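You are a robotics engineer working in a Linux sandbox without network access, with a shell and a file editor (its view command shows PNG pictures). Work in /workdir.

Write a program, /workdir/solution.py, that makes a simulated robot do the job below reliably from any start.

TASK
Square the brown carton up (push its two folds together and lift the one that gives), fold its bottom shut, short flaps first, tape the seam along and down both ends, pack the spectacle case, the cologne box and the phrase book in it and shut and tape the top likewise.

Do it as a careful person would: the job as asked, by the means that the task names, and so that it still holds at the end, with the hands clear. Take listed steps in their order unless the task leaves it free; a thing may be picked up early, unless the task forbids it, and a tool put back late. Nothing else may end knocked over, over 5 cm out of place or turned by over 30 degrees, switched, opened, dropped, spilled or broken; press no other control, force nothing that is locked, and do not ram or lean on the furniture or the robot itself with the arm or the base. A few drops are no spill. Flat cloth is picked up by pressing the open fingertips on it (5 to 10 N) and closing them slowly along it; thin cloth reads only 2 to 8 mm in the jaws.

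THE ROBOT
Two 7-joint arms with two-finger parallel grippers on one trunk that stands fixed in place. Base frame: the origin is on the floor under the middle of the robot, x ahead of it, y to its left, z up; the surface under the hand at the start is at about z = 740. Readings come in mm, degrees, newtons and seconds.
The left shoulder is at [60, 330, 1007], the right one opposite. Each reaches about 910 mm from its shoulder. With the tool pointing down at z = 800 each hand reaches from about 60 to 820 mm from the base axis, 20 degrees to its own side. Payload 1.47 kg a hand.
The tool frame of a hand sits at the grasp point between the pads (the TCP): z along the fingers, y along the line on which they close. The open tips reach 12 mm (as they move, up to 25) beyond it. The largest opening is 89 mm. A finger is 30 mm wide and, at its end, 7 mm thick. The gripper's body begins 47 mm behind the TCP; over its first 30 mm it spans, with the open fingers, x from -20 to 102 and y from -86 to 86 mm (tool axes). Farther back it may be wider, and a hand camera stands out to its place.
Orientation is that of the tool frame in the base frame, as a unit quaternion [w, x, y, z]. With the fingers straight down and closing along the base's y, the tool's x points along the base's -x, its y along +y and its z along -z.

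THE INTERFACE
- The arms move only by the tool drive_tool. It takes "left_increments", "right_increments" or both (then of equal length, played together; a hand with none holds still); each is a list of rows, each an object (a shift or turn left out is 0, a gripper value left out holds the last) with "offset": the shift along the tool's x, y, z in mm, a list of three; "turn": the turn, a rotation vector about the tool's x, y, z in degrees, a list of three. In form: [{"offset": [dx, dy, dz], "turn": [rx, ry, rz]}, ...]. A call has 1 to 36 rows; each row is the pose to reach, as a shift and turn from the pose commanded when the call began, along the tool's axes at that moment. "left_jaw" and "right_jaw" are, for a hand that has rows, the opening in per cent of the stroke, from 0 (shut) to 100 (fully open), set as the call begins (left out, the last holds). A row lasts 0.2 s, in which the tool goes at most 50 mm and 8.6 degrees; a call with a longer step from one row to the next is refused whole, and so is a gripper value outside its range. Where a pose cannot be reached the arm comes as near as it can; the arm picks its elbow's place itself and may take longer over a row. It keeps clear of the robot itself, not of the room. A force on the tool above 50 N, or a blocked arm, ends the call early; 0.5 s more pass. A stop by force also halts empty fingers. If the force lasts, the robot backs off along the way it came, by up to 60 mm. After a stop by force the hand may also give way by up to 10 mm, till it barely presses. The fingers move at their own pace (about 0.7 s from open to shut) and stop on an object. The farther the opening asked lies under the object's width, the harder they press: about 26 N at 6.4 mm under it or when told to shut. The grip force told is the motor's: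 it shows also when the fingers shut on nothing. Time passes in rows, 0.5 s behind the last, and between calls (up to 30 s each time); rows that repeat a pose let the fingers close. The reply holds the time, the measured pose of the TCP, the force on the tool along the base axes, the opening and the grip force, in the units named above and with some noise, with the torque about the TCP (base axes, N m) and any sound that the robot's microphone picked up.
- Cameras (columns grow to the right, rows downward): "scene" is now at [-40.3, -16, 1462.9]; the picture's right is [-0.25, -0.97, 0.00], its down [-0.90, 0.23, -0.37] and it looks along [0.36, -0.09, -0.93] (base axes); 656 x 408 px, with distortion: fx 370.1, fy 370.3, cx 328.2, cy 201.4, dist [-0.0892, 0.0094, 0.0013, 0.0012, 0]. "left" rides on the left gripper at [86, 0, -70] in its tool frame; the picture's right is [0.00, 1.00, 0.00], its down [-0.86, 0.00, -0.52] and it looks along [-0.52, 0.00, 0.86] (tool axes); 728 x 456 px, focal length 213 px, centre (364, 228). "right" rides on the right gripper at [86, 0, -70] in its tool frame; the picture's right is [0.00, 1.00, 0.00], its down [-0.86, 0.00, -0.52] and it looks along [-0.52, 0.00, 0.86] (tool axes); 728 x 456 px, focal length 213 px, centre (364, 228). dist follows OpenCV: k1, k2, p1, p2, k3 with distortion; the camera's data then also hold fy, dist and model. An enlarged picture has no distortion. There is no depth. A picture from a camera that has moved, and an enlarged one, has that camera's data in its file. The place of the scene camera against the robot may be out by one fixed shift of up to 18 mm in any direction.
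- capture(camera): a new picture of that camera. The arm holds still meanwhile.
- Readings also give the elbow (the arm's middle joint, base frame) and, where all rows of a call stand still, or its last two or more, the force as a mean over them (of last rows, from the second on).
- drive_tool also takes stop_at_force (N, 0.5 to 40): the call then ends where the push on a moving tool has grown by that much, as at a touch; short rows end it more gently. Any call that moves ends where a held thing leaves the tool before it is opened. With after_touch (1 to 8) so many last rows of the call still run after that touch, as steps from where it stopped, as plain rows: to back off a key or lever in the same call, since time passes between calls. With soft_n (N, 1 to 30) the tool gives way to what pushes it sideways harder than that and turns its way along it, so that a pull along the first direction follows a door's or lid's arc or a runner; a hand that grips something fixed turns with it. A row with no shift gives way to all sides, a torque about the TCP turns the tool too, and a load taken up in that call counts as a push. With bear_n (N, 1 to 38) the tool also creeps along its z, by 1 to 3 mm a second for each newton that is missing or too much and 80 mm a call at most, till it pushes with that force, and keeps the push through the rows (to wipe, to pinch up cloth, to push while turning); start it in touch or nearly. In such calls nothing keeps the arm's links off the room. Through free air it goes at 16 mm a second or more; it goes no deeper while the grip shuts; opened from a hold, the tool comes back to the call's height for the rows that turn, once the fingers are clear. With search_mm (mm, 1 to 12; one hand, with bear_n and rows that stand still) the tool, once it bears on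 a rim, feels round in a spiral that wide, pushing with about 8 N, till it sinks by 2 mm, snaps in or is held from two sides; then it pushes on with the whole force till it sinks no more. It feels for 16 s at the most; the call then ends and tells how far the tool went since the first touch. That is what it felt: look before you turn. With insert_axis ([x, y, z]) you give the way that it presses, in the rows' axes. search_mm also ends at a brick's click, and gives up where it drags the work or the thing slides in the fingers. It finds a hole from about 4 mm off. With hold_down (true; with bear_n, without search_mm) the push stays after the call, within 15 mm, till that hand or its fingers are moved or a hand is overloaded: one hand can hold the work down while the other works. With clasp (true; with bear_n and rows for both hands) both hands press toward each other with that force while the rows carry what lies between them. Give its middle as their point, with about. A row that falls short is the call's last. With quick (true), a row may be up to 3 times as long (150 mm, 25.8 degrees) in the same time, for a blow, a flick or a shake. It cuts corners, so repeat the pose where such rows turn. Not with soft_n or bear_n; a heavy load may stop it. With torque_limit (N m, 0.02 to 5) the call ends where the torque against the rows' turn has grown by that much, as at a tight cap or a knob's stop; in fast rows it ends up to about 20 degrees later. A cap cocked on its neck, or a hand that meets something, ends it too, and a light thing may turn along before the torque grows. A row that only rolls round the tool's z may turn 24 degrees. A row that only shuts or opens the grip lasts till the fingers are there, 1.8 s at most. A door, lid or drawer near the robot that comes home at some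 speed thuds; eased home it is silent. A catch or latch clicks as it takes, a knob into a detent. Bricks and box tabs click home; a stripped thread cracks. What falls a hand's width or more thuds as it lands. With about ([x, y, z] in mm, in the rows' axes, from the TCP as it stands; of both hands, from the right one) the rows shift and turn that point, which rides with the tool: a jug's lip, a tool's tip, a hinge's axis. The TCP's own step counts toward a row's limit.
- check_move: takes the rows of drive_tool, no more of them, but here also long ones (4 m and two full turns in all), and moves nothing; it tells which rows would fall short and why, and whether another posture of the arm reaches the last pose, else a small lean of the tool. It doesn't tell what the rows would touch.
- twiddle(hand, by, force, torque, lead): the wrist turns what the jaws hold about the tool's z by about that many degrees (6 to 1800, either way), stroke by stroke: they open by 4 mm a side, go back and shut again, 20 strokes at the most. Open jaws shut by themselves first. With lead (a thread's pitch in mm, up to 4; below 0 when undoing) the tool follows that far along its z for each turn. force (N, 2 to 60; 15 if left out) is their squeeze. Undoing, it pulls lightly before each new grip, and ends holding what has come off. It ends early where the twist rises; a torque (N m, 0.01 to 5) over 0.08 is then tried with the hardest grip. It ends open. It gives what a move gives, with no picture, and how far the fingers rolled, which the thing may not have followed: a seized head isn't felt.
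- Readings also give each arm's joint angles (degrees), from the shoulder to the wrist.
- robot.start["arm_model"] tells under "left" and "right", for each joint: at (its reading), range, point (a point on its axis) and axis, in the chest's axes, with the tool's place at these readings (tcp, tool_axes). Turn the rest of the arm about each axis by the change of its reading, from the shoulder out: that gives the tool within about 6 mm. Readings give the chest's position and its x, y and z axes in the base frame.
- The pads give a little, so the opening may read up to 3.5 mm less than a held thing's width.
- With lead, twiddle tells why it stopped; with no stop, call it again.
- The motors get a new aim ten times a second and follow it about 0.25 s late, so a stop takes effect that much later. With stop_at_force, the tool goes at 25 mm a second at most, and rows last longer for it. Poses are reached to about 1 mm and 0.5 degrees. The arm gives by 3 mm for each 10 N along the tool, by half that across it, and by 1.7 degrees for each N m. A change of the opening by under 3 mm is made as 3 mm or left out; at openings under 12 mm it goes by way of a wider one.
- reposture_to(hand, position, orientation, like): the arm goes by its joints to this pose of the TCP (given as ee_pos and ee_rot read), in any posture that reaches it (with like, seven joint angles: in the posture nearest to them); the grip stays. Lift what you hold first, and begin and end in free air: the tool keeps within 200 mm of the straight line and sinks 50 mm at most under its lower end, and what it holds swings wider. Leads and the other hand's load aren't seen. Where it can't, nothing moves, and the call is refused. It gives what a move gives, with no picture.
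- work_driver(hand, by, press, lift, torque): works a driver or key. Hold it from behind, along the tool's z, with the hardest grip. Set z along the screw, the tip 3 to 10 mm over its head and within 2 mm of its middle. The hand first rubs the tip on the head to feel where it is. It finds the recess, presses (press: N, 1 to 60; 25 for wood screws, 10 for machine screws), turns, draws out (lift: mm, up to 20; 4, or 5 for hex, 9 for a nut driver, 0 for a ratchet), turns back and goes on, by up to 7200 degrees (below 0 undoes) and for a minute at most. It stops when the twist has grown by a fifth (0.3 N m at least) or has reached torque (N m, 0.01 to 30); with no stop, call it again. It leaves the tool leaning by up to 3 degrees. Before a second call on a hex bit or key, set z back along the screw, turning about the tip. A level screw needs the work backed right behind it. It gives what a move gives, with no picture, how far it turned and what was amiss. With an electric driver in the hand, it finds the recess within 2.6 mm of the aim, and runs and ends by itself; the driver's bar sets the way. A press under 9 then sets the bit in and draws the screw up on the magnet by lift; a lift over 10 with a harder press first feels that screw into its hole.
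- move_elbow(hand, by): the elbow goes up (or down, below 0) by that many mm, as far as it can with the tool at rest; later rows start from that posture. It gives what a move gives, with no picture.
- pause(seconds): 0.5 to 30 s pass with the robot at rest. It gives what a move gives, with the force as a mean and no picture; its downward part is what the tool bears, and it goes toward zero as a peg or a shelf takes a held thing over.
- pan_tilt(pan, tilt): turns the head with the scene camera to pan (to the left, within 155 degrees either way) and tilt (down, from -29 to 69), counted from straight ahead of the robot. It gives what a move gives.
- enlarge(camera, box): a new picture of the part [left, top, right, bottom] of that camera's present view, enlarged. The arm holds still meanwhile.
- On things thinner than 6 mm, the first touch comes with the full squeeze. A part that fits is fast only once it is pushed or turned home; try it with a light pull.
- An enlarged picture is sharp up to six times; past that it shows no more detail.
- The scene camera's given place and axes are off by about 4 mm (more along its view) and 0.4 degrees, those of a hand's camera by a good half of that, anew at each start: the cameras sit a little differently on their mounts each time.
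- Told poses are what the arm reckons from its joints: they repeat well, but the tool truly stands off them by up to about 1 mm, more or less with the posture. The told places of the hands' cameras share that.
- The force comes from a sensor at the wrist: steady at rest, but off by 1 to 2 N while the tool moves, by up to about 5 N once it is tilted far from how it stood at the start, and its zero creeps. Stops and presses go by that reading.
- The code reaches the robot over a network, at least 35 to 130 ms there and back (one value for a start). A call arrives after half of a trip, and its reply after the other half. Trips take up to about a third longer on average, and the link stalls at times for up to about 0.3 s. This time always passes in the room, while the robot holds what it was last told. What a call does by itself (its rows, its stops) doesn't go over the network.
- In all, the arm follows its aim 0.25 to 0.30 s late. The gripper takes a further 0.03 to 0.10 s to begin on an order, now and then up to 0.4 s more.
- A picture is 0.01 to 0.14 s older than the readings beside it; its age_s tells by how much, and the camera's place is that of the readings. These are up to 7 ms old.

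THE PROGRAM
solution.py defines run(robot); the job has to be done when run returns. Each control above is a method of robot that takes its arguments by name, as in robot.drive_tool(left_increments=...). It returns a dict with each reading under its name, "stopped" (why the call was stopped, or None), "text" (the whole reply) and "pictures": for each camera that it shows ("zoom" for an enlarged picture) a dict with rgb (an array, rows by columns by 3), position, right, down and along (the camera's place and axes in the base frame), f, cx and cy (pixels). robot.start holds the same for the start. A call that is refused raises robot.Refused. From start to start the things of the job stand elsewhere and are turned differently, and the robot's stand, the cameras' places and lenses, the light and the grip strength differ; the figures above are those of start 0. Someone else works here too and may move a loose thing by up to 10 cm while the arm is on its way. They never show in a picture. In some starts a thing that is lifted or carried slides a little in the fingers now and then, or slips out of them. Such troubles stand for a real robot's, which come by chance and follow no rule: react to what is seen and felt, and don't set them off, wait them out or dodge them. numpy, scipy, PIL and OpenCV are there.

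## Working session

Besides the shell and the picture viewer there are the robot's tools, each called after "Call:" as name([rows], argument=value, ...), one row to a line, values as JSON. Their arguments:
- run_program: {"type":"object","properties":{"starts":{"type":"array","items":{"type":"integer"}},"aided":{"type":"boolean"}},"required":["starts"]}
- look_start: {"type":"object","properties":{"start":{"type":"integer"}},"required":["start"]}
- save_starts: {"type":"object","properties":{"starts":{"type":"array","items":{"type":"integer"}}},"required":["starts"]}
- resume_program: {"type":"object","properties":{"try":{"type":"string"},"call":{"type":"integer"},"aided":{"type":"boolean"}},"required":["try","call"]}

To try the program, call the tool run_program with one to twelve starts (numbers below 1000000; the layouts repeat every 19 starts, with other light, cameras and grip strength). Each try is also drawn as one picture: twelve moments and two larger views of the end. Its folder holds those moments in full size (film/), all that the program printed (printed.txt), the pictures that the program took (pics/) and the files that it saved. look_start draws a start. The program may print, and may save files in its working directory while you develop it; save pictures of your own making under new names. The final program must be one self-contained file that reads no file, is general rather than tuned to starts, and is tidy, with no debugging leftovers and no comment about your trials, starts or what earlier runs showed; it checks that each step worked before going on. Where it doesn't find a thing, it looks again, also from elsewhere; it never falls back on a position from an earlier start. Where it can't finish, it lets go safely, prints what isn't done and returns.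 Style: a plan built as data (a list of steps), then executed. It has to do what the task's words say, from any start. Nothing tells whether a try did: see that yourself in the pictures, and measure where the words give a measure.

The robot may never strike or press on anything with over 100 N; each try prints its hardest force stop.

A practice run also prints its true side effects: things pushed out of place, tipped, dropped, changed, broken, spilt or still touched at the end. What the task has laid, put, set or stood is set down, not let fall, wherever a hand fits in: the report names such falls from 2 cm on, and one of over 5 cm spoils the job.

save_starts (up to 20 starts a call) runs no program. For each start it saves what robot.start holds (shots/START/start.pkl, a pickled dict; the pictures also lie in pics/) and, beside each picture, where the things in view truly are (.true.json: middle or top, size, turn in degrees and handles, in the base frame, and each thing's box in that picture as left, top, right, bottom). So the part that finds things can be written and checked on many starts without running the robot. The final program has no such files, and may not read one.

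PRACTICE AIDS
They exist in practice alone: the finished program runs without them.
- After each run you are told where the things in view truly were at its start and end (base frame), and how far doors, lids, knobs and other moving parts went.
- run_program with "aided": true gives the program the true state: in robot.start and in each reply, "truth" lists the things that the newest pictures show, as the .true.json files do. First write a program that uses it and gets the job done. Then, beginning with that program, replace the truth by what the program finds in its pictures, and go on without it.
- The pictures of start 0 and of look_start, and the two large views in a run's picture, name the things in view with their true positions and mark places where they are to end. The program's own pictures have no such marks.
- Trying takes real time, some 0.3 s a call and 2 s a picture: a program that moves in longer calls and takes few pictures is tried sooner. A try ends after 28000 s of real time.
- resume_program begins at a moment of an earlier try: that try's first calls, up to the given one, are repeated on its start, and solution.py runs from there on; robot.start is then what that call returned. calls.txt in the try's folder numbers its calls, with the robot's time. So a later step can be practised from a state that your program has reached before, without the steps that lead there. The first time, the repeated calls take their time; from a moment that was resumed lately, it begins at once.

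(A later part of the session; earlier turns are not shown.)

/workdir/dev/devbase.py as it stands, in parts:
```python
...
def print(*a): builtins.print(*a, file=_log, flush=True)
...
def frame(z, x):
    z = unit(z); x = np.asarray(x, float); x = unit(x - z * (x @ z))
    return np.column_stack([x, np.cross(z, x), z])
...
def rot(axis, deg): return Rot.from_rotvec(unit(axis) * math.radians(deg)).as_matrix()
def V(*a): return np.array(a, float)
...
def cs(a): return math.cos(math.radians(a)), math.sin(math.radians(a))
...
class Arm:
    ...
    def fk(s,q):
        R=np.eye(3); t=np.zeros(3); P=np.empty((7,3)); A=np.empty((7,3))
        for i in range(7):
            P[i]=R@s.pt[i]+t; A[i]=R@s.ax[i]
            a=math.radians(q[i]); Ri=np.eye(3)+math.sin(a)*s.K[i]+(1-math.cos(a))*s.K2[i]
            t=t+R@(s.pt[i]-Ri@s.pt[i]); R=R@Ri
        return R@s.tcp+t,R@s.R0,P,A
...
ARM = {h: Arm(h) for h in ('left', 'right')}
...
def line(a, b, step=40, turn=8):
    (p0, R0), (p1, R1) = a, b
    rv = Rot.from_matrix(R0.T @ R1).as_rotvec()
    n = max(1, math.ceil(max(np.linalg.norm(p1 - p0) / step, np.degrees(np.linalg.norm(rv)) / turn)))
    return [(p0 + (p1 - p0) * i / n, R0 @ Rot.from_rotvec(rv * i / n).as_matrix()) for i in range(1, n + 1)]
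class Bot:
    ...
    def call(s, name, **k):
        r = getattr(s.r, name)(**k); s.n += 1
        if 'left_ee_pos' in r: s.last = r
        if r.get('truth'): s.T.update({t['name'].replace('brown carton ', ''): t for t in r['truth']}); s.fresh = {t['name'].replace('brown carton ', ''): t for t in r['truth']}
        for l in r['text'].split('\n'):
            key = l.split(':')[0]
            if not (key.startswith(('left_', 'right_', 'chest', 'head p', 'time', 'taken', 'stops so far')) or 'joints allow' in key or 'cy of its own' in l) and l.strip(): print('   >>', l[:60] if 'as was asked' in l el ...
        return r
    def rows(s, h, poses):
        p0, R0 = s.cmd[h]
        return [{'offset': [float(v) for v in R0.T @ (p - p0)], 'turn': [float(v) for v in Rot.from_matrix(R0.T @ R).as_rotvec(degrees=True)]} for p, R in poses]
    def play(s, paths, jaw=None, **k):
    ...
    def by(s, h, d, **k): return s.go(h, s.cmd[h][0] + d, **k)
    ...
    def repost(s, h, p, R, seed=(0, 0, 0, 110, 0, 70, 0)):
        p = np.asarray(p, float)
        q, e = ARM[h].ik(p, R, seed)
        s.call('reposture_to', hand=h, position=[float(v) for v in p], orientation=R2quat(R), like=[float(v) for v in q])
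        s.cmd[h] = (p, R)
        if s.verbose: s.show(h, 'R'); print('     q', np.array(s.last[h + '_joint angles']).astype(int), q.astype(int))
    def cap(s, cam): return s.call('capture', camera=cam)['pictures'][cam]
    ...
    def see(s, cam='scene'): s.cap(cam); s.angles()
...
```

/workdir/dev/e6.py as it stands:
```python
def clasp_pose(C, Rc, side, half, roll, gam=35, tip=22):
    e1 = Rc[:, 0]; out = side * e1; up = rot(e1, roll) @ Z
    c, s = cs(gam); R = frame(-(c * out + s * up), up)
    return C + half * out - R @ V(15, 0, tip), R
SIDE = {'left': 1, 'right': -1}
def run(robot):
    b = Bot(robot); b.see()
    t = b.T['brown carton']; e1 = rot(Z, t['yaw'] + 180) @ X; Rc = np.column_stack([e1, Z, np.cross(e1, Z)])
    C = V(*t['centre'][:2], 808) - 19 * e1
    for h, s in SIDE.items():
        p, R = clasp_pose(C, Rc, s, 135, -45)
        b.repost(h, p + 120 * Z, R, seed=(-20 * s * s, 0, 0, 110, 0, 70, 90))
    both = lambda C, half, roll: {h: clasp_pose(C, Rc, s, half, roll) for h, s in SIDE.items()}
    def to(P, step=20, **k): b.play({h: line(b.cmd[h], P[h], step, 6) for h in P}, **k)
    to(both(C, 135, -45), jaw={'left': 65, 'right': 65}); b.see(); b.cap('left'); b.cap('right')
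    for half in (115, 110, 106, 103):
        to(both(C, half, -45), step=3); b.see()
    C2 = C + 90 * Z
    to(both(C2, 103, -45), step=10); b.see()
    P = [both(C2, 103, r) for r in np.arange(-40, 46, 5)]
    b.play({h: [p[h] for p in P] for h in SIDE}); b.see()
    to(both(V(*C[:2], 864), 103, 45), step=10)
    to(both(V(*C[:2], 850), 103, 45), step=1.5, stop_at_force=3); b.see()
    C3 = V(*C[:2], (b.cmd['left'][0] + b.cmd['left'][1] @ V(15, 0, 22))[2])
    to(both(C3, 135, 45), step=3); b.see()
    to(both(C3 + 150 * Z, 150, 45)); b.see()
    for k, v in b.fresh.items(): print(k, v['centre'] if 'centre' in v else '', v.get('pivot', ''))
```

```bash
cd /workdir && cat > dev/aik.py <<'EOF'
LIM = np.array([[-175, 175], [-116, 118], [-175, 175], [-3, 181], [-175, 175], [-95, 178], [-175, 175.]])
def postures(h, p, R, step=4):
    """All joint solutions (deg), with elbow and wrist places, sampled over joint 7."""
    sg = 1 if h == 'left' else -1; S = V(60, 330 * sg, 1007)
    q7 = np.tile(np.radians(np.arange(-172, 173, step)), 2); br = np.repeat([1, -1], len(q7) // 2)
    c, s = np.cos(sg * q7)[:, None], np.sin(sg * q7)[:, None]
    x6 = -c * R[:, 0] - s * R[:, 1]; y6 = s * R[:, 0] - c * R[:, 1]; z6 = R[:, 2]
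    W = p + 76 * x6 - 247 * z6; d = np.linalg.norm(W - S, axis=1); w = (W - S) / d[:, None]
    Lu, Lf, pu, pf = math.hypot(52.5, 293), math.hypot(77.5, 342.5), math.atan2(52.5, 293), math.atan2(-77.5, 342.5)
    cb = (d * d - Lu * Lu - Lf * Lf) / (2 * Lu * Lf); ok = np.abs(cb) < 1
    q4 = pu - pf + np.arccos(np.clip(cb, -1, 1))
    pw = np.arctan2(Lu * math.sin(pu) + Lf * np.sin(pf + q4), Lu * math.cos(pu) + Lf * np.cos(pf + q4))
    wa = (w * y6).sum(1); m1 = y6 - wa[:, None] * w; nm = np.linalg.norm(m1, axis=1) + 1e-9; m1 /= nm[:, None]
    cc = -wa / nm / np.tan(q4 - pw); ok &= np.abs(cc) < 1; cc = np.clip(cc, -1, 1)
    n = cc[:, None] * m1 + (br * np.sqrt(1 - cc * cc))[:, None] * np.cross(w, m1)
    at = lambda a: np.cos(a - pw)[:, None] * w + np.sin(a - pw)[:, None] * n
    z3, x3, y3, z4, x4 = at(0), at(math.pi / 2), np.cross(w, n), at(q4), at(q4 + math.pi / 2)
    E = S + Lu * at(pu)
    q5 = sg * np.arctan2((y6 * x4).sum(1), (y6 * y3).sum(1)); q6 = np.arctan2(-(x6 * z4).sum(1), z4 @ z6)
    out = []
    for f in (1, -1):
        q2 = f * np.arccos(np.clip(z3[:, 2], -1, 1)); q1 = -sg * np.arctan2(f * z3[:, 1], f * z3[:, 0]); q3 = -sg * np.arctan2(f * y3[:, 2], -f * x3[:, 2])
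        Q = np.degrees(np.column_stack([q1, q2, q3, q4, q5, q6, q7]))
        good = ok & (Q > LIM[:, 0]).all(1) & (Q < LIM[:, 1]).all(1)
        out.append(np.hstack([Q, E, W])[good])
    return np.vstack(out)
def margin(Q): return np.minimum(Q[:, :7] - LIM[:, 0], LIM[:, 1] - Q[:, :7]).min(1)
def best_path(h, poses, jump=25, zmin=950):
    """Widest-margin continuous posture path (dynamic programming). Returns (score, rows)."""
    L = []
    for p, R in poses:
        Q = postures(h, p, R); 
        if len(Q): Q = Q[(Q[:, 9] > zmin)]
        if not len(Q): return -1, None
        sc = np.minimum(np.minimum(margin(Q), 30), (Q[:, 9] - zmin) / 6)
        if L:
            D = np.abs(Q[:, None, :7] - L[-1][0][None, :, :7]); ok = D.max(2) < jump
            M = np.where(ok, L[-1][1][None] - 0.002 * D.sum(2), -99); k = M.argmax(1); sc = np.minimum(sc, M.max(1))
        else: k = None
        L.append((Q, sc, k))
    i = (L[-1][1] + 1e-4 * L[-1][0][:, 9]).argmax(); score = L[-1][1][i]; rows = []
    for Q, sc, k in L[::-1]:
        rows.append(Q[i]); i = k[i] if k is not None else 0
    return score, np.array(rows[::-1])
EOF
cat > /tmp/t.py <<'EOF'
import os; os.chdir('/tmp')
for f in ('devbase','aik','e6'): exec(open(f'/workdir/dev/{f}.py').read())
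import builtins; print=builtins.print
for h in SIDE:
    p,R=clasp_pose(V(450,-200,810),np.column_stack([Y,Z,X]),SIDE[h],105,30)
    Q=postures(h,p,R); print(len(Q), max(np.linalg.norm(ARM[h].fk(q[:7])[0]-p)+100*np.abs(ARM[h].fk(q[:7])[1]-R).max() for q in Q))
Rc=np.column_stack([Y,Z,X])
for flip in (0,1):
 for C in (V(350,-130,810),V(390,-59,810),V(450,-200,810),V(500,-260,810),V(576,-320,810)):
  for h,s in SIDE.items():
    P=[clasp_pose(C,Rc,s,105,-45)]+[clasp_pose(C+90*Z,Rc,s,105,r) for r in range(-45,46,5)]
    if flip: P=[(p,R@rot(Z,180)) for p,R in P]
    sc,Q=best_path(h,P); print(flip,C,h,round(sc,1),*([Q[0].astype(int)[:10],Q[-1].astype(int)[:10]] if Q is not None else []))
EOF
python3 /tmp/t.py
```

```text
104 0.10000032480721656
90 0.10000035533962233
0 [ 350. -130.  810.] left 15.4 [-114   -7  154  158  151   54  140  116  259 1290] [ -36   82   86  107  158  -47  156  325  460 1042]
0 [ 350. -130.  810.] right 17.6 [ -92   56   41  147 -135  -30  -36   83 -598 1134] [ -46   45   34  111 -155  -77   88  245 -481 1183]
0 [390. -59. 810.] left 17.4 [  -3   41   12  157  -48  -70  -72  293  333 1191] [ -20   48   34  103 -139  -65   96  301  390 1170]
0 [390. -59. 810.] right 21.2 [ -88   68   47  153 -109  -14  -59  105 -614 1082] [ -37   49   38  103 -151  -73   96  278 -457 1164]
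0 [ 450. -200.  810.] left 29.4 [ -11   57   46  140  -20  -50  -92  327  344 1135] [ -34   60   73  114   14   41  -52  304  438 1138]
0 [ 450. -200.  810.] right 21.9 [-112   71   69  150   -8   25 -152   -4 -609 1085] [ -81   61   73  108   -1   88  -64  149 -583 1134]
0 [ 500. -260.  810.] left 29.4 [   2   56   38  123  -22  -44  -80  326  287 1132] [ -17   61   64   95   18   46  -52  330  366 1126]
0 [ 500. -260.  810.] right 20.2 [-106   73   70  134   -6   34 -152   24 -617 1075] [ -72   67   69   86   -4  100  -64  190 -579 1102]
0 [ 576. -320.  810.] left 25.7 [  28   59    6   93  -42  -40  -36  302  191 1110] [  21   61   15   56   56   72  -59  317  215 1104]
0 [ 576. -320.  810.] right 14.8 [ -92   72   67  112    1   44 -156   94 -617 1075] [ -38   74   30   29   18  127  -76  308 -490 1039]
1 [ 350. -130.  810.] left 21.5 [  31    7    7  158  151   52  -44  132  277 1291] [ 126  -36 -100  138   44   46  104  208  444 1237]
1 [ 350. -130.  810.] right 13.8 [-107   78   69  144  158  -25 -140   19 -622 1047] [ -70   84   85  110  160  -75  -40  206 -587 1033]
1 [390. -59. 810.] left 23.6 [ -64   53   74  150  143   19  -88  211  527 1170] [ -59   35   73  133   36   57  104  195  462 1237]
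1 [390. -59. 810.] right 13.0 [ -91   77   72  143  155  -11 -128  102 -620 1056] [ -57   85   86  102  160  -70  -36  262 -546 1028]
1 [ 450. -200.  810.] left 29.4 [ -11   57   46  140  -20  -50   88  327  344 1135] [ -34   60   73  114   14   41  128  304  438 1138]
1 [ 450. -200.  810.] right 29.2 [-104   51   71  148   35   30   -4   48 -573 1178] [ -73   47   60  107   11   89  104  168 -540 1187]
1 [ 500. -260.  810.] left 29.4 [   2   56   38  123  -22  -44  100  326  287 1132] [ -17   61   64   95   18   46  128  330  366 1126]
1 [ 500. -260.  810.] right 29.3 [-101   61   67  134   15   35   12   52 -600 1130] [ -67   58   58   86    4  100  108  202 -556 1137]
1 [ 576. -320.  810.] left 25.7 [  67   50  -31   96  141   41   -4  182  106 1160] [  21   61   15   56   56   72  119  317  215 1104]
1 [ 576. -320.  810.] right 14.8 [ -81   54   53  111   31   49    4  141 -577 1150] [ -38   74   30   29   18  127  104  308 -490 1039]
```

```bash
cd /workdir && python3 - <<'EOF'
s=open('dev/e6.py').read()
s=s.replace("""        b.repost(h, p + 120 * Z, R, seed=(-20 * s * s, 0, 0, 110, 0, 70, 90))
""","""        sc, Q = best_path(h, [(p + 120 * Z, R), (p + 60 * Z, R), (p, R)] + [clasp_pose(C + 90 * Z, Rc, s, 105, r) for r in range(-45, 46, 5)])
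        print(sc, Q[0, :7].astype(int), Q[-1, :7].astype(int))
        b.repost(h, p + 120 * Z, R, seed=Q[0, :7])
""").replace("for h in SIDE}); b.see()","for h in SIDE}); b.see(); print(b.last['left_joint angles'], b.last['right_joint angles'])")
open('dev/e6.py','w').write(s)
EOF
cat dev/devbase.py dev/aik.py dev/e6.py > solution.py
```

```text
(no output)
```

Call:
resume_program(try="011_start1", call=53, aided=true)

```text
start 1: the program ran to its end; ended at 124 s after 26 calls; force stops 1, the hardest at 57 N; side effects: none; picture: runs/015_start1/film.png
truly, at the start (base frame, mm): brown carton middle [390.0, -40.0, 742.0], turned -90.0 degrees; spectacle case middle [370.0, 235.0, 757.0], turned -2.0 degrees; brown carton inside top [348.0, -40.0, 813.0], turned -90.0 degrees; cologne box middle [584.0, 142.0, 758.0], turned -100.0 degrees; phrase book middle [579.0, 252.0, 753.0], turned -113.0 degrees; brown carton back top flap middle [474.0, -180.0, 751.0], turned to 0.0 degrees (shut 90.0, open 0.0); brown carton back wall middle [390.0, -180.0, 751.0], turned to 178.0 degrees (shut 90.0, open 0.0); brown carton front top flap middle [474.0, -40.0, 742.0], turned to 0.0 degrees (shut 90.0, open 0.0); brown carton back bottom flap middle [306.0, -180.0, 751.0], turned to 0.0 degrees (shut 90.0, open 0.0); brown carton left top flap middle [470.0, -5.0, 748.0], turned to 0.0 degrees (shut 90.0, open 0.0); brown carton left wall middle [390.0, -5.0, 748.0], turned to 2.0 degrees (shut 90.0, open 0.0); brown carton front bottom flap middle [306.0, -40.0, 742.0], turned to 0.0 degrees (shut 90.0, open 0.0); brown carton left bottom flap middle [310.0, -5.0, 748.0], turned to 0.0 degrees (shut 90.0, open 0.0); carton leaflet middle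 [759.0, -110.0, 873.0], turned -90.0 degrees; red tape gun middle [464.0, -446.0, 769.0], turned 10.0 degrees; grey paperback book middle [730.0, 470.0, 1055.0], turned -84.0 degrees
truly, at the end (base frame, mm): brown carton middle [286.0, -36.0, 742.0], turned -89.0 degrees; spectacle case middle [370.0, 235.0, 757.0], turned -2.0 degrees; cologne box middle [584.0, 142.0, 758.0], turned -100.0 degrees; phrase book middle [579.0, 252.0, 753.0], turned -113.0 degrees; brown carton left top flap middle [365.0, 56.0, 812.0], turned to 1.5 degrees (shut 90.0, open 0.0); brown carton right top flap middle [368.0, -156.0, 812.0], turned to 1.4 degrees (shut 90.0, open 0.0); brown carton back top flap middle [370.0, -66.0, 882.0], turned to -0.0 degrees (shut 90.0, open 0.0); brown carton left wall middle [285.0, 55.0, 812.0], turned to 77.0 degrees (shut 90.0, open 0.0); brown carton right wall middle [288.0, -158.0, 812.0], turned to 77.0 degrees (shut 90.0, open 0.0); brown carton back wall middle [287.0, -67.0, 882.0], turned to 103.0 degrees (shut 90.0, open 0.0); brown carton left bottom flap middle [205.0, 54.0, 812.0], turned to 0.0 degrees (shut 90.0, open 0.0); brown carton right bottom flap middle [208.0, -159.0, 811.0], turned to 0.1 degrees (shut 90.0, open 0.0); brown carton back bottom flap middle [203.0, -68.0, 882.0], turned to 0.1 degrees (shut 90.0, open 0.0); brown carton front top flap middle [370.0, -35.0, 742.0], turned to 1.2 degrees (shut 90.0, open 0.0); red tape gun middle [464.0, -446.0, 769.0], turned 10.0 degrees; brown carton front bottom flap middle [202.0, -37.0, 742.0], turned to 0.1 degrees (shut 90.0, open 0.0)
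truly, parts that move: brown carton back top flap turns from 90 (shut) to 0 (open) degrees: 0 at the start, -0.1 to 1.4 on the way, -0 at the end; brown carton back wall turns from 90 (shut) to 0 (open) degrees: 178 at the start, 102.5 to 178 on the way, 103 at the end; brown carton front top flap turns from 90 (shut) to 0 (open) degrees: 0 at the start, 0 to 1.2 on the way, 1.2 at the end; brown carton back bottom flap turns from 90 (shut) to 0 (open) degrees: 0 at the start, 0 to 0.1 on the way, 0.1 at the end; brown carton left top flap turns from 90 (shut) to 0 (open) degrees: 0 at the start, 0 to 3.1 on the way, 1.5 at the end; brown carton left wall turns from 90 (shut) to 0 (open) degrees: 2 at the start, 2 to 77.5 on the way, 77 at the end; brown carton front bottom flap turns from 90 (shut) to 0 (open) degrees: 0 at the start, 0 to 0.4 on the way, 0.1 at the end; brown carton left bottom flap turns from 90 (shut) to 0 (open) degrees: 0 at the start, 0 to 0 on the way, 0 at the end
```

```bash
cd /workdir && dev/r 4 450 54-200
```

```text
20:55:12
runs/015_start1
   wall 74 74 | B lrfb 0 0 0 0 | T 0 0 ? 0 ([389.0, -40.0, 742.0], -90.0, 0)
17.208306490072623 [ 26  10 -27 161 -68 -67 -40] [ -21   48   35  103 -139  -65   96]
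2R l [388.6 102.2 928.4] e [-0.2 -0.4  0.2] 0.3 F [1.1 1.  2.4] w 43.5
     q [ 24  10 -25 162 -68 -66 -39] [ 26  10 -27 161 -68 -67 -40]
22.070396090232663 [ -99   41   71  150 -125  -33  -16] [ -37   50   39  103 -152  -72   96]
3R r [ 388.8 -220.5  928.1] e [ 0.   0.1 -0.1] 0.1 F [ 0.2 -0.2 -0.5] w 44.9
     q [ -98   40   70  150 -123  -34  -17] [ -99   41   71  150 -125  -33  -16]
   >> stopped in row 6 (right hand): the force on the tool passed its limit at 57 N (the readings are from after the stop); the commanded pose is now the measured one
4 l [389.6 103.6 814.1] e [0. 0. 0.] 0.0 F [1.2 1.4 2.6] w 57.5
4 r [ 390.6 -227.1  830.3] e [0. 0. 0.] 0.0 F [ 0.4 -0.1  0.1] w 67.3
   wall 59 59 | B lrfb 0 0 0 0 | T 0 0 ? 1 ([301.0, -24.0, 742.0], -91.0, 0)
8 l [388.1  82.9 808.4] e [-0.7  0.3  0.2] 0.3 F [1.5 1.1 2.5] w 57.5
8 r [ 387.9 -201.7  807.6] e [-0.9 -1.1 -0.6] 0.5 F [ 0.4 -0.2 -0.7] w 67.3
   wall 61 61 | B lrfb 0 0 0 0 | T 0 0 1 1 ([297.0, -27.0, 742.0], -93.0, 0)
10 l [388.3  77.1 808.7] e [-0.5 -0.5  0.5] 0.3 F [1.3 1.3 2.8] w 57.1
10 r [ 387.7 -196.8  807.8] e [-1.1 -1.2 -0.4] 0.5 F [ 0.6 -0.6 -0.7] w 67.3
   wall 61 61 | B lrfb 0 0 0 0 | T 0 1 1 1 ([295.0, -30.0, 742.0], -95.0, 0)
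12 l [388.   73.5 808.6] e [-0.8 -0.1  0.4] 0.4 F [1.4 2.2 3.1] w 57.5
12 r [ 388.8 -193.5  807.2] e [ 0.  -1.9 -1. ] 0.6 F [ 0.  -1.3 -0.6] w 67.3
   wall 61 61 | B lrfb 0 0 0 0 | T 0 1 1 1 ([294.0, -33.0, 742.0], -95.0, 0)
14 l [388.5  71.9 808.4] e [-0.3  1.3  0.2] 0.5 F [1.1 5.1 2.8] w 57.5
14 r [ 388.5 -191.7  807.4] e [-0.3 -3.1 -0.8] 0.6 F [ 0.  -3.9 -0.4] w 67.7
   wall 61 61 | B lrfb 0 0 0 0 | T 2 4 1 0 ([295.0, -33.0, 742.0], -95.0, 0)
16 l [388.4  70.5 898.2] e [-0.4 -0.1 -0. ] 0.3 F [1.  2.5 2.3] w 57.5
16 r [ 388.5 -189.6  897.5] e [-0.3 -1.  -0.7] 0.8 F [ 0.6 -1.9 -1.2] w 67.7
   wall 63 63 | B lrfb 0 0 0 0 | T 2 4 1 0 ([323.0, -35.0, 798.0], -95.0, 29)
18 l [388.8  70.5 898.7] e [-0.4 -0.1  0.5] 0.3 F [-2.   0.7  2.6] w 57.5
18 r [ 389.5 -189.5  897.8] e [ 0.3 -0.9 -0.4] 0.9 F [ 0.6 -0.4 -0.6] w 67.3
   wall 77 77 | B lrfb 0 0 0 0 | T 2 2 1 0 ([305.0, -50.0, 806.0], -92.0, 29)
[19.2, 42.4, -15.9, 108.5, -112.3, -86.6, 75.9] [-29.6, 45.7, 27.2, 105.0, -145.0, -76.1, 89.4]
20 l [388.6  70.3 863.8] e [-0.6 -0.3 -0.4] 0.1 F [-2.2  1.1  2.7] w 57.5
20 r [ 388.7 -189.4  863.7] e [-0.5 -0.8 -0.5] 0.7 F [ 0.8 -0.6 -0.2] w 67.3
21 l [389.2  70.6 850.3] e [-0.  -0.   0.1] 0.1 F [-2.   0.9  2.9] w 57.5
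21 r [ 389.4 -189.2  849.8] e [ 0.2 -0.6 -0.4] 0.8 F [ 0.6 -0.7 -0.5] w 67.3
   wall 77 77 | B lrfb 0 0 0 0 | T 3 3 1 0 ([280.0, -43.0, 769.0], -93.0, 16)
23 l [388.9 102.1 850.4] e [-0.3 -0.5  0.2] 0.2 F [-2.2  0.1  2.4] w 57.5
23 r [ 389.  -220.9  850.2] e [-0.2 -0.3 -0. ] 0.8 F [ 0.5  0.6 -0.2] w 67.3
   wall 77 77 | B lrfb 0 0 0 0 | T 1 1 1 0 ([286.0, -36.0, 742.0], -89.0, 0)
25 l [ 388.8  117.3 1000.8] e [-0.4 -0.3  0.6] 0.3 F [-2.4  0.2  2.5] w 57.5
25 r [ 389.6 -234.6 1000.5] e [0.4 1.  0.3] 0.9 F [ 0.8  0.3 -0.5] w 67.3
   wall 77 77 | B lrfb 0 0 0 0 | T 1 1 1 0 ([286.0, -36.0, 742.0], -89.0, 0)
brown carton [286.0, -36.0, 742.0] 
spectacle case [370.0, 235.0, 757.0] 
cologne box [584.0, 142.0, 758.0] 
phrase book [579.0, 252.0, 753.0] 
left top flap [365.0, 56.0, 812.0] [329.0, 56.0, 812.0]
right top flap [368.0, -156.0, 812.0] [332.0, -158.0, 811.0]
back top flap [370.0, -66.0, 882.0] [335.0, -66.0, 882.0]
left wall [285.0, 55.0, 812.0] [285.0, 38.0, 880.0]
right wall [288.0, -158.0, 812.0] [288.0, -141.0, 743.0]
back wall [287.0, -67.0, 882.0] [288.0, -172.0, 880.0]
left bottom flap [205.0, 54.0, 812.0] [241.0, 55.0, 812.0]
right bottom flap [208.0, -159.0, 811.0] [244.0, -159.0, 811.0]
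back bottom flap [203.0, -68.0, 882.0] [238.0, -68.0, 882.0]
front top flap [370.0, -35.0, 742.0] [334.0, -35.0, 742.0]
red tape gun [464.0, -446.0, 769.0] 
front bottom flap [202.0, -37.0, 742.0] [238.0, -36.0, 742.0]
```

View /tmp/s.png

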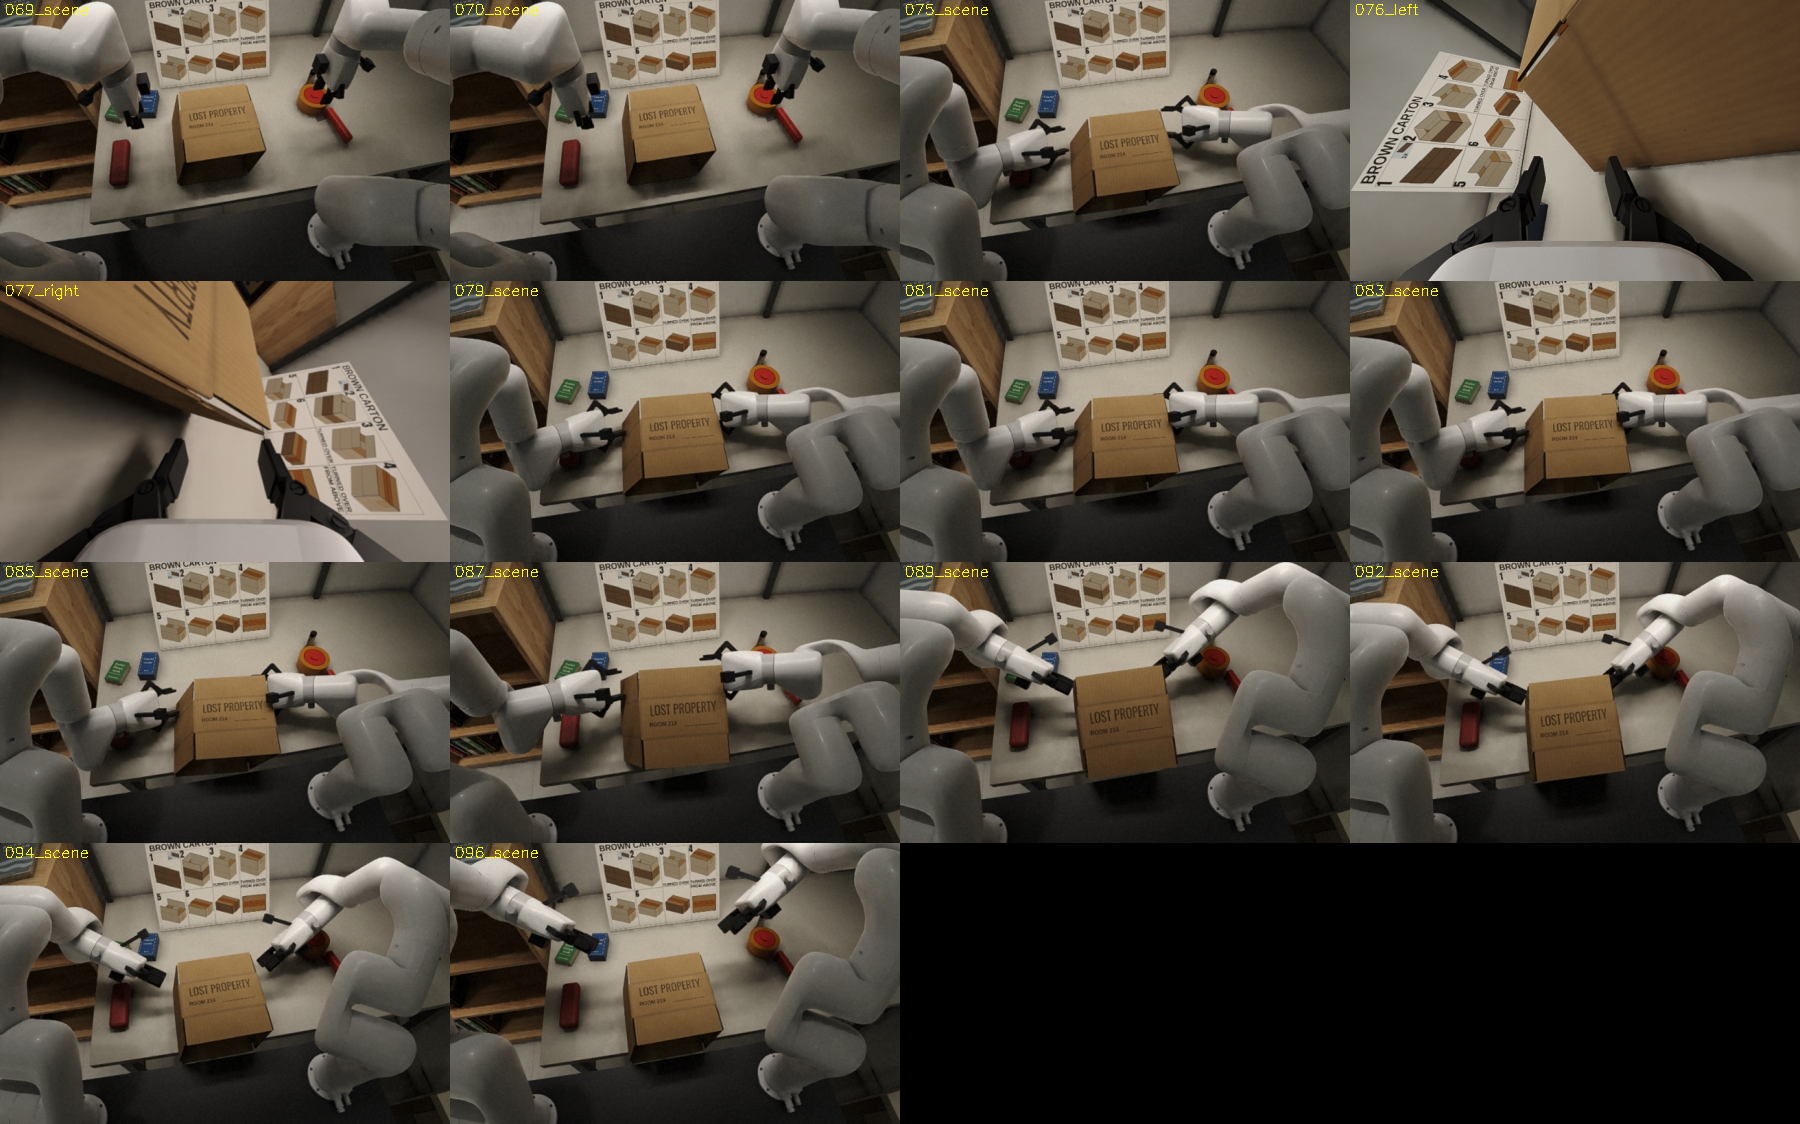

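View /workdir/runs/015_start1/film.png

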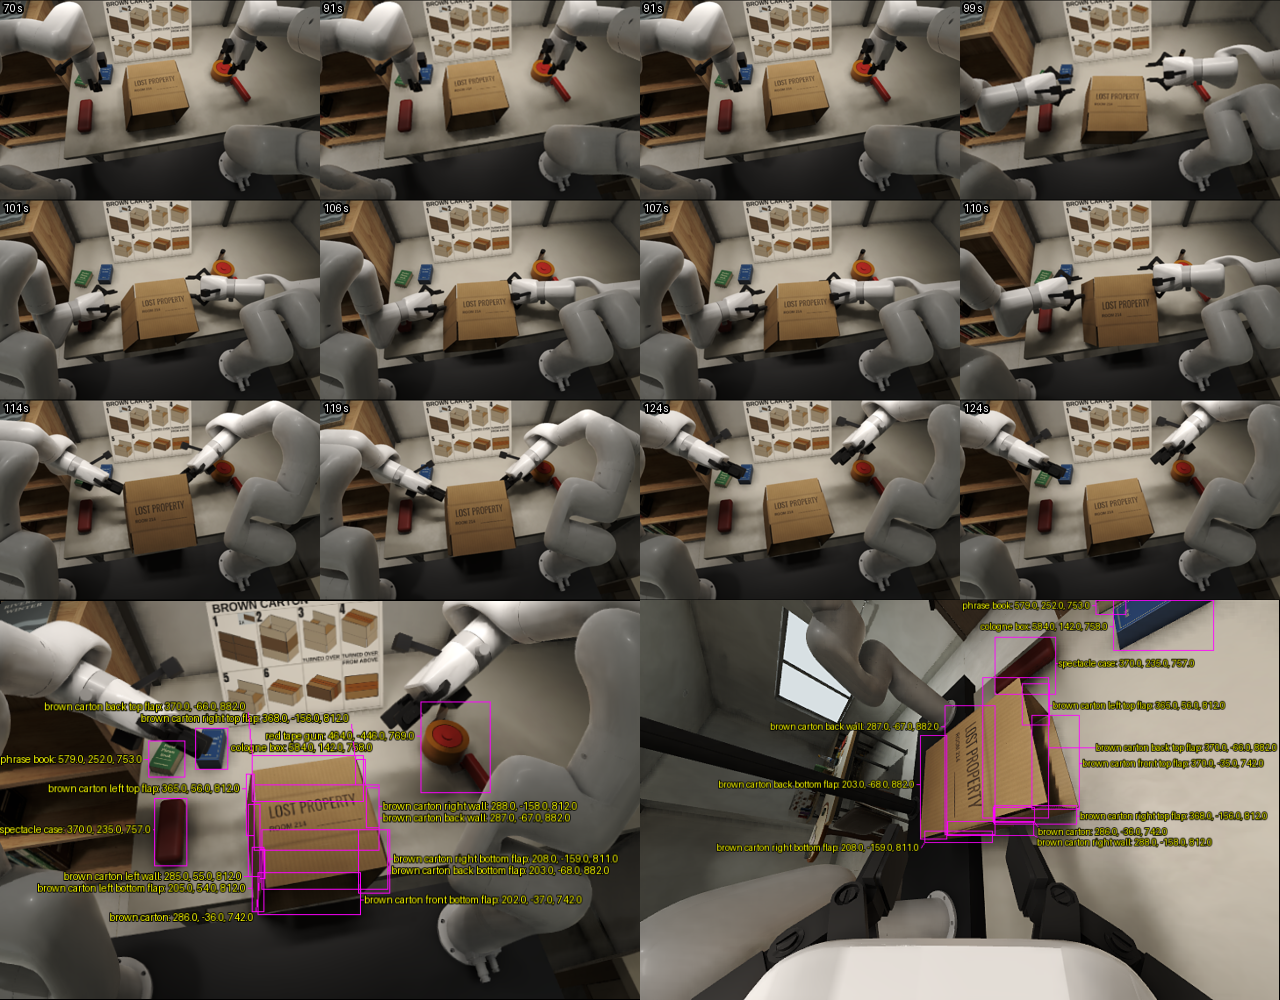

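```bash
cd /workdir && python3 - <<'EOF'
s=open('dev/e6.py').read()
s=s.replace("[(p + 120 * Z, R), (p + 60 * Z, R), (p, R)]","[(p + k * Z, R) for k in range(300, -1, -50)]").replace("b.repost(h, p + 120 * Z, R, seed=Q[0, :7])","b.by(h, 170 * Z); b.repost(h, p + 300 * Z, R, seed=Q[0, :7])")
s=s.replace("b.cap('left'); b.cap('right')","")
s=s.replace("    for k, v in b.fresh.items(): print(k, v['centre'] if 'centre' in v else '', v.get('pivot', ''))\n","")
open('dev/e6.py','w').write(s)
EOF
cat dev/devbase.py dev/aik.py dev/e6.py > solution.py
```

```text
(no output)
```

Call:
resume_program(try="011_start1", call=53, aided=true)

```text
start 1: the program ran to its end; ended at 129 s after 26 calls; force stops 0; side effects: none; picture: runs/016_start1/film.png
truly, at the start (base frame, mm): brown carton middle [390.0, -40.0, 742.0], turned -90.0 degrees; spectacle case middle [370.0, 235.0, 757.0], turned -2.0 degrees; brown carton inside top [348.0, -40.0, 813.0], turned -90.0 degrees; cologne box middle [584.0, 142.0, 758.0], turned -100.0 degrees; phrase book middle [579.0, 252.0, 753.0], turned -113.0 degrees; brown carton back top flap middle [474.0, -180.0, 751.0], turned to 0.0 degrees (shut 90.0, open 0.0); brown carton back wall middle [390.0, -180.0, 751.0], turned to 178.0 degrees (shut 90.0, open 0.0); brown carton front top flap middle [474.0, -40.0, 742.0], turned to 0.0 degrees (shut 90.0, open 0.0); brown carton back bottom flap middle [306.0, -180.0, 751.0], turned to 0.0 degrees (shut 90.0, open 0.0); brown carton left top flap middle [470.0, -5.0, 748.0], turned to 0.0 degrees (shut 90.0, open 0.0); brown carton left wall middle [390.0, -5.0, 748.0], turned to 2.0 degrees (shut 90.0, open 0.0); brown carton front bottom flap middle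 [306.0, -40.0, 742.0], turned to 0.0 degrees (shut 90.0, open 0.0); brown carton left bottom flap middle [310.0, -5.0, 748.0], turned to 0.0 degrees (shut 90.0, open 0.0); carton leaflet middle [759.0, -110.0, 873.0], turned -90.0 degrees; red tape gun middle [464.0, -446.0, 769.0], turned 10.0 degrees; grey paperback book middle [730.0, 470.0, 1055.0], turned -84.0 degrees
truly, at the end (base frame, mm): brown carton middle [324.0, -58.0, 859.0], turned -89.0 degrees; spectacle case middle [370.0, 235.0, 757.0], turned -2.0 degrees; brown carton inside top [396.0, -57.0, 901.0], turned -89.0 degrees; cologne box middle [584.0, 142.0, 758.0], turned -100.0 degrees; phrase book middle [579.0, 252.0, 753.0], turned -113.0 degrees; brown carton left bottom flap middle [395.0, 48.0, 939.0], turned to 0.0 degrees (shut 90.0, open 0.0); brown carton right bottom flap middle [397.0, -166.0, 939.0], turned to 0.1 degrees (shut 90.0, open 0.0); brown carton left wall middle [395.0, 48.0, 859.0], turned to 88.2 degrees (shut 90.0, open 0.0); brown carton right wall middle [397.0, -166.0, 859.0], turned to 88.2 degrees (shut 90.0, open 0.0); brown carton front bottom flap middle [324.0, -58.0, 943.0], turned to 0.0 degrees (shut 90.0, open 0.0); brown carton back bottom flap middle [468.0, -60.0, 943.0], turned to 0.1 degrees (shut 90.0, open 0.0); brown carton left top flap middle [395.0, 48.0, 779.0], turned to 0.0 degrees (shut 90.0, open 0.0); brown carton right top flap middle [397.0, -165.0, 779.0], turned to 0.5 degrees (shut 90.0, open 0.0); brown carton back wall middle [468.0, -60.0, 859.0], turned to 91.8 degrees (shut 90.0, open 0.0); brown carton front top flap middle [324.0, -58.0, 775.0], turned to 0.2 degrees (shut 90.0, open 0.0); brown carton back top flap middle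 [468.0, -60.0, 775.0], turned to 0.2 degrees (shut 90.0, open 0.0)
truly, parts that move: brown carton back top flap turns from 90 (shut) to 0 (open) degrees: 0 at the start, 0 to 0.2 on the way, 0.2 at the end; brown carton back wall turns from 90 (shut) to 0 (open) degrees: 178 at the start, 90.9 to 178 on the way, 91.8 at the end; brown carton front top flap turns from 90 (shut) to 0 (open) degrees: 0 at the start, 0 to 0.2 on the way, 0.2 at the end; brown carton back bottom flap turns from 90 (shut) to 0 (open) degrees: 0 at the start, 0 to 0.1 on the way, 0.1 at the end; brown carton left top flap turns from 90 (shut) to 0 (open) degrees: 0 at the start, 0 to 0 on the way, 0 at the end; brown carton left wall turns from 90 (shut) to 0 (open) degrees: 2 at the start, 2 to 89.1 on the way, 88.2 at the end; brown carton front bottom flap turns from 90 (shut) to 0 (open) degrees: 0 at the start, 0 to 0 on the way, 0 at the end; brown carton left bottom flap turns from 90 (shut) to 0 (open) degrees: 0 at the start, 0 to 0 on the way, 0 at the end
```

```bash
cd /workdir && dev/r 4 450 75-200
```

```text
20:56:55
runs/016_start1
   wall 74 74 | B lrfb 0 0 0 0 | T 0 0 ? 0 ([389.0, -40.0, 742.0], -90.0, 0)
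13.728440824811981 [-124   29  132  138 -120  -36   28] [-67  61  82 135   4  48 -52]
2 l [ 388.8  133.1 1120.1] e [-0.5 -0.1  0.3] 0.0 F [-0.2 -0.6 -0.3] w 43.5
3R l [ 388.9  103.1 1108. ] e [ 0.1  0.5 -0.2] 0.3 F [1.4 1.1 1.8] w 43.5
     q [-121   31  130  138 -122  -35   29] [-124   29  132  138 -120  -36   28]
22.070396090232663 [-123   38  117  132 -141  -47   36] [ -37   50   39  103 -152  -72   96]
4 r [ 389.2 -367.3 1115.1] e [-0.5  0.6 -0.6] 0.0 F [-0.2 -0.2 -0.4] w 44.9
5R r [ 388.9 -221.  1108.2] e [ 0.1 -0.4 -0. ] 0.2 F [ 0.6 -0.1 -0.3] w 44.9
     q [-123   37  117  132 -140  -47   34] [-123   38  117  132 -141  -47   36]
6 l [388.9 102.4 807.6] e [ 0.1 -0.2 -0.6] 0.1 F [1.5 1.1 2.5] w 57.5
6 r [ 388.4 -220.6  807.7] e [-0.4  0.  -0.5] 0.3 F [ 0.3 -0.2 -0.2] w 58.1
   wall 74 74 | B lrfb 0 0 0 0 | T 0 0 ? 0 ([389.0, -40.0, 742.0], -90.0, 0)
8 l [389.   82.7 808. ] e [ 0.2  0.1 -0.2] 0.1 F [1.  1.2 2.4] w 57.5
8 r [ 388.6 -201.   808.1] e [-0.2 -0.4 -0.1] 0.2 F [ 0.5 -0.3 -0.7] w 57.5
   wall 73 73 | B lrfb 0 0 0 0 | T 0 0 ? 0 ([389.0, -41.0, 742.0], -90.0, 0)
10 l [388.9  78.2 808.7] e [0.1 0.6 0.5] 0.2 F [0.7 3.  3. ] w 57.5
10 r [ 388.9 -195.4  808.3] e [0.1 0.2 0.1] 0.3 F [ 0.4 -1.9 -0.5] w 58.1
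   wall 84 84 | B lrfb 0 0 0 0 | T 0 0 ? 0 ([389.0, -52.0, 742.0], -89.0, 0)
12 l [388.9  75.2 808.5] e [0.1 1.6 0.3] 0.1 F [0.4 6.8 3.1] w 57.5
12 r [ 389.5 -193.9  808.3] e [ 0.7 -2.3  0.1] 0.3 F [ 0.4 -4.9  0.8] w 58.5
   wall 88 88 | B lrfb 0 0 0 0 | T 0 0 ? 0 ([390.0, -58.0, 742.0], -89.0, 0)
14 l [389.9  74.9 808.4] e [1.1 4.3 0.2] 0.1 F [-0.3 11.3  3.6] w 58.5
14 r [ 390.  -193.5  808.3] e [ 1.2 -4.9  0.1] 0.4 F [ 0.8 -9.8  1.9] w 58.8
   wall 88 88 | B lrfb 0 0 0 0 | T 0 0 ? 0 ([391.0, -58.0, 742.0], -89.0, 0)
16 l [390.4  74.9 896.7] e [ 1.6  4.3 -1.5] 0.5 F [ 1.1 11.4  1.8] w 58.1
16 r [ 390.6 -193.6  897. ] e [ 1.8 -5.  -1.2] 0.6 F [  0.5 -11.2  -0.3] w 58.5
   wall 89 89 | B lrfb 0 0 0 0 | T 0 0 ? 0 ([391.0, -59.0, 830.0], -89.0, 0)
18 l [391.   74.  897.5] e [ 1.8  3.4 -0.7] 0.2 F [-2.3 10.6  2.3] w 58.1
18 r [ 390.  -193.6  897.2] e [ 0.8 -5.  -1. ] 0.6 F [  0.8 -10.3   0. ] w 58.8
   wall 87 87 | B lrfb 0 0 0 0 | T 0 0 0 0 ([326.0, -58.0, 895.0], -89.0, 90)
[-70.1, 85.2, 85.1, 134.5, -25.1, 52.7, -29.3] [-32.7, 46.9, 30.8, 104.6, -147.4, -75.2, 90.9]
20 l [390.6  74.5 863.8] e [ 1.4  3.9 -0.4] 0.1 F [-2.5 10.5  2.3] w 58.1
20 r [ 389.1 -193.4  863.7] e [-0.1 -4.8 -0.5] 0.3 F [  0.9 -10.1  -0.3] w 58.8
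   >> stopped in row 4 (right hand): the force on the tool changed
21 l [390.7  75.5 862. ] e [0. 0. 0.] 0.0 F [-2.5  2.9  2.2] w 57.5
21 r [ 389.4 -193.7  862.8] e [0. 0. 0.] 0.0 F [ 0.7 -2.4 -0.1] w 57.5
   wall 88 88 | B lrfb 0 0 0 0 | T 0 0 0 0 ([324.0, -58.0, 861.0], -90.0, 90)
23 l [389.1 102.1 862.5] e [-0.1 -0.5  0.5] 0.2 F [-2.2  0.   2.6] w 57.5
23 r [ 388.7 -219.8  862.6] e [-0.5  0.8  0.6] 0.2 F [0.4 0.4 0.1] w 57.5
   wall 88 88 | B lrfb 0 0 0 0 | T 0 0 0 0 ([324.0, -58.0, 859.0], -89.0, 90)
25 l [ 388.8  116.5 1012.9] e [-0.4 -1.1  0.9] 0.3 F [-2.6  0.3  2.5] w 57.5
25 r [ 389.3 -235.  1012.7] e [0.1 0.6 0.7] 0.3 F [ 0.5  0.7 -0.1] w 57.5
   wall 88 88 | B lrfb 0 0 0 0 | T 0 0 0 0 ([324.0, -58.0, 859.0], -89.0, 90)
```

View /tmp/s.png

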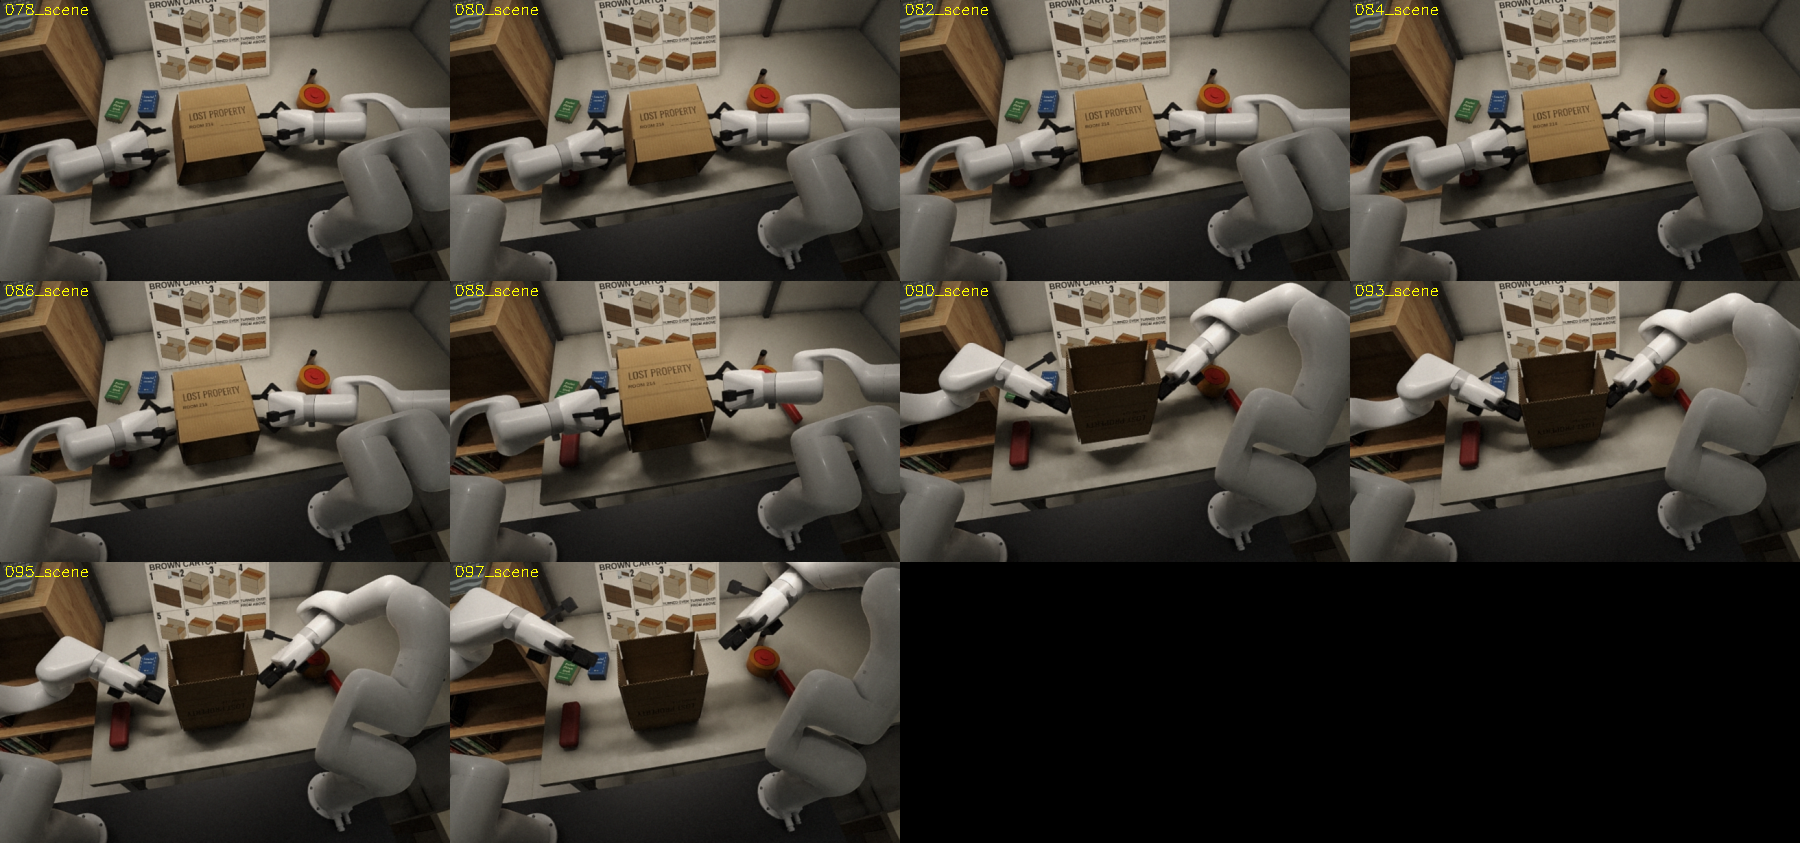

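```bash
cd /workdir
tail -2 runs/016*/calls.txt
cat > dev/e7.py <<'EOF'
SIDE = {'left': 1, 'right': -1}
def tip_on_flap(H, n, a, r, R):
    c, s = cs(a); d = c * Z + s * n; m = -c * n + s * Z
    P = H + r * d + m * (2 + 15 * abs(m @ R[:, 0]) + 7 * abs(m @ R[:, 1]))
    return P - 24.5 * R[:, 2], R
def run(robot):
    b = Bot(robot); b.verbose = False; C = V(396, -59, 859); e1 = rot(Z, 1) @ Y; e2 = np.cross(e1, Z)
    Rs = {h: rot(e2, -10 * s) @ frame(-Z, s * e1) for h, s in SIDE.items()}
    def sp(h, a, r=45): s = SIDE[h]; return tip_on_flap(C + s * 107 * e1 + 44 * Z, -s * e1, a, r, Rs[h])
    for h in SIDE:
        b.by(h, 200 * Z); p, R = sp(h, -20)
        sc, Q = best_path(h, [(p + k * Z, R) for k in range(200, -1, -50)])
        b.repost(h, p + 200 * Z, R, seed=(0, 0, 0, 110, 0, 70, 0))
    def to(P, step=30, **k): b.play({h: line(b.cmd[h], P[h], step, 6) for h in P}, **k)
    to({h: sp(h, -20) for h in SIDE}, jaw={h: 0 for h in SIDE}); b.see(); b.verbose = True
    def arc(a0, a1): b.play({h: [sp(h, a) for a in np.linspace(a0, a1, int(abs(a1 - a0) / 8) + 2)] for h in SIDE}); b.see()
    arc(-20, 45); arc(45, 90); b.verbose = False; arc(90, -10); b.verbose = True
    arc(-10, 110); arc(110, 125); b.verbose = False; arc(125, 30)
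    b.call('pause', seconds=10); b.see()
EOF
cat dev/devbase.py dev/aik.py dev/e7.py > solution.py
```

```text
78 129.0 s drive_tool
79 129.1 s capture
```

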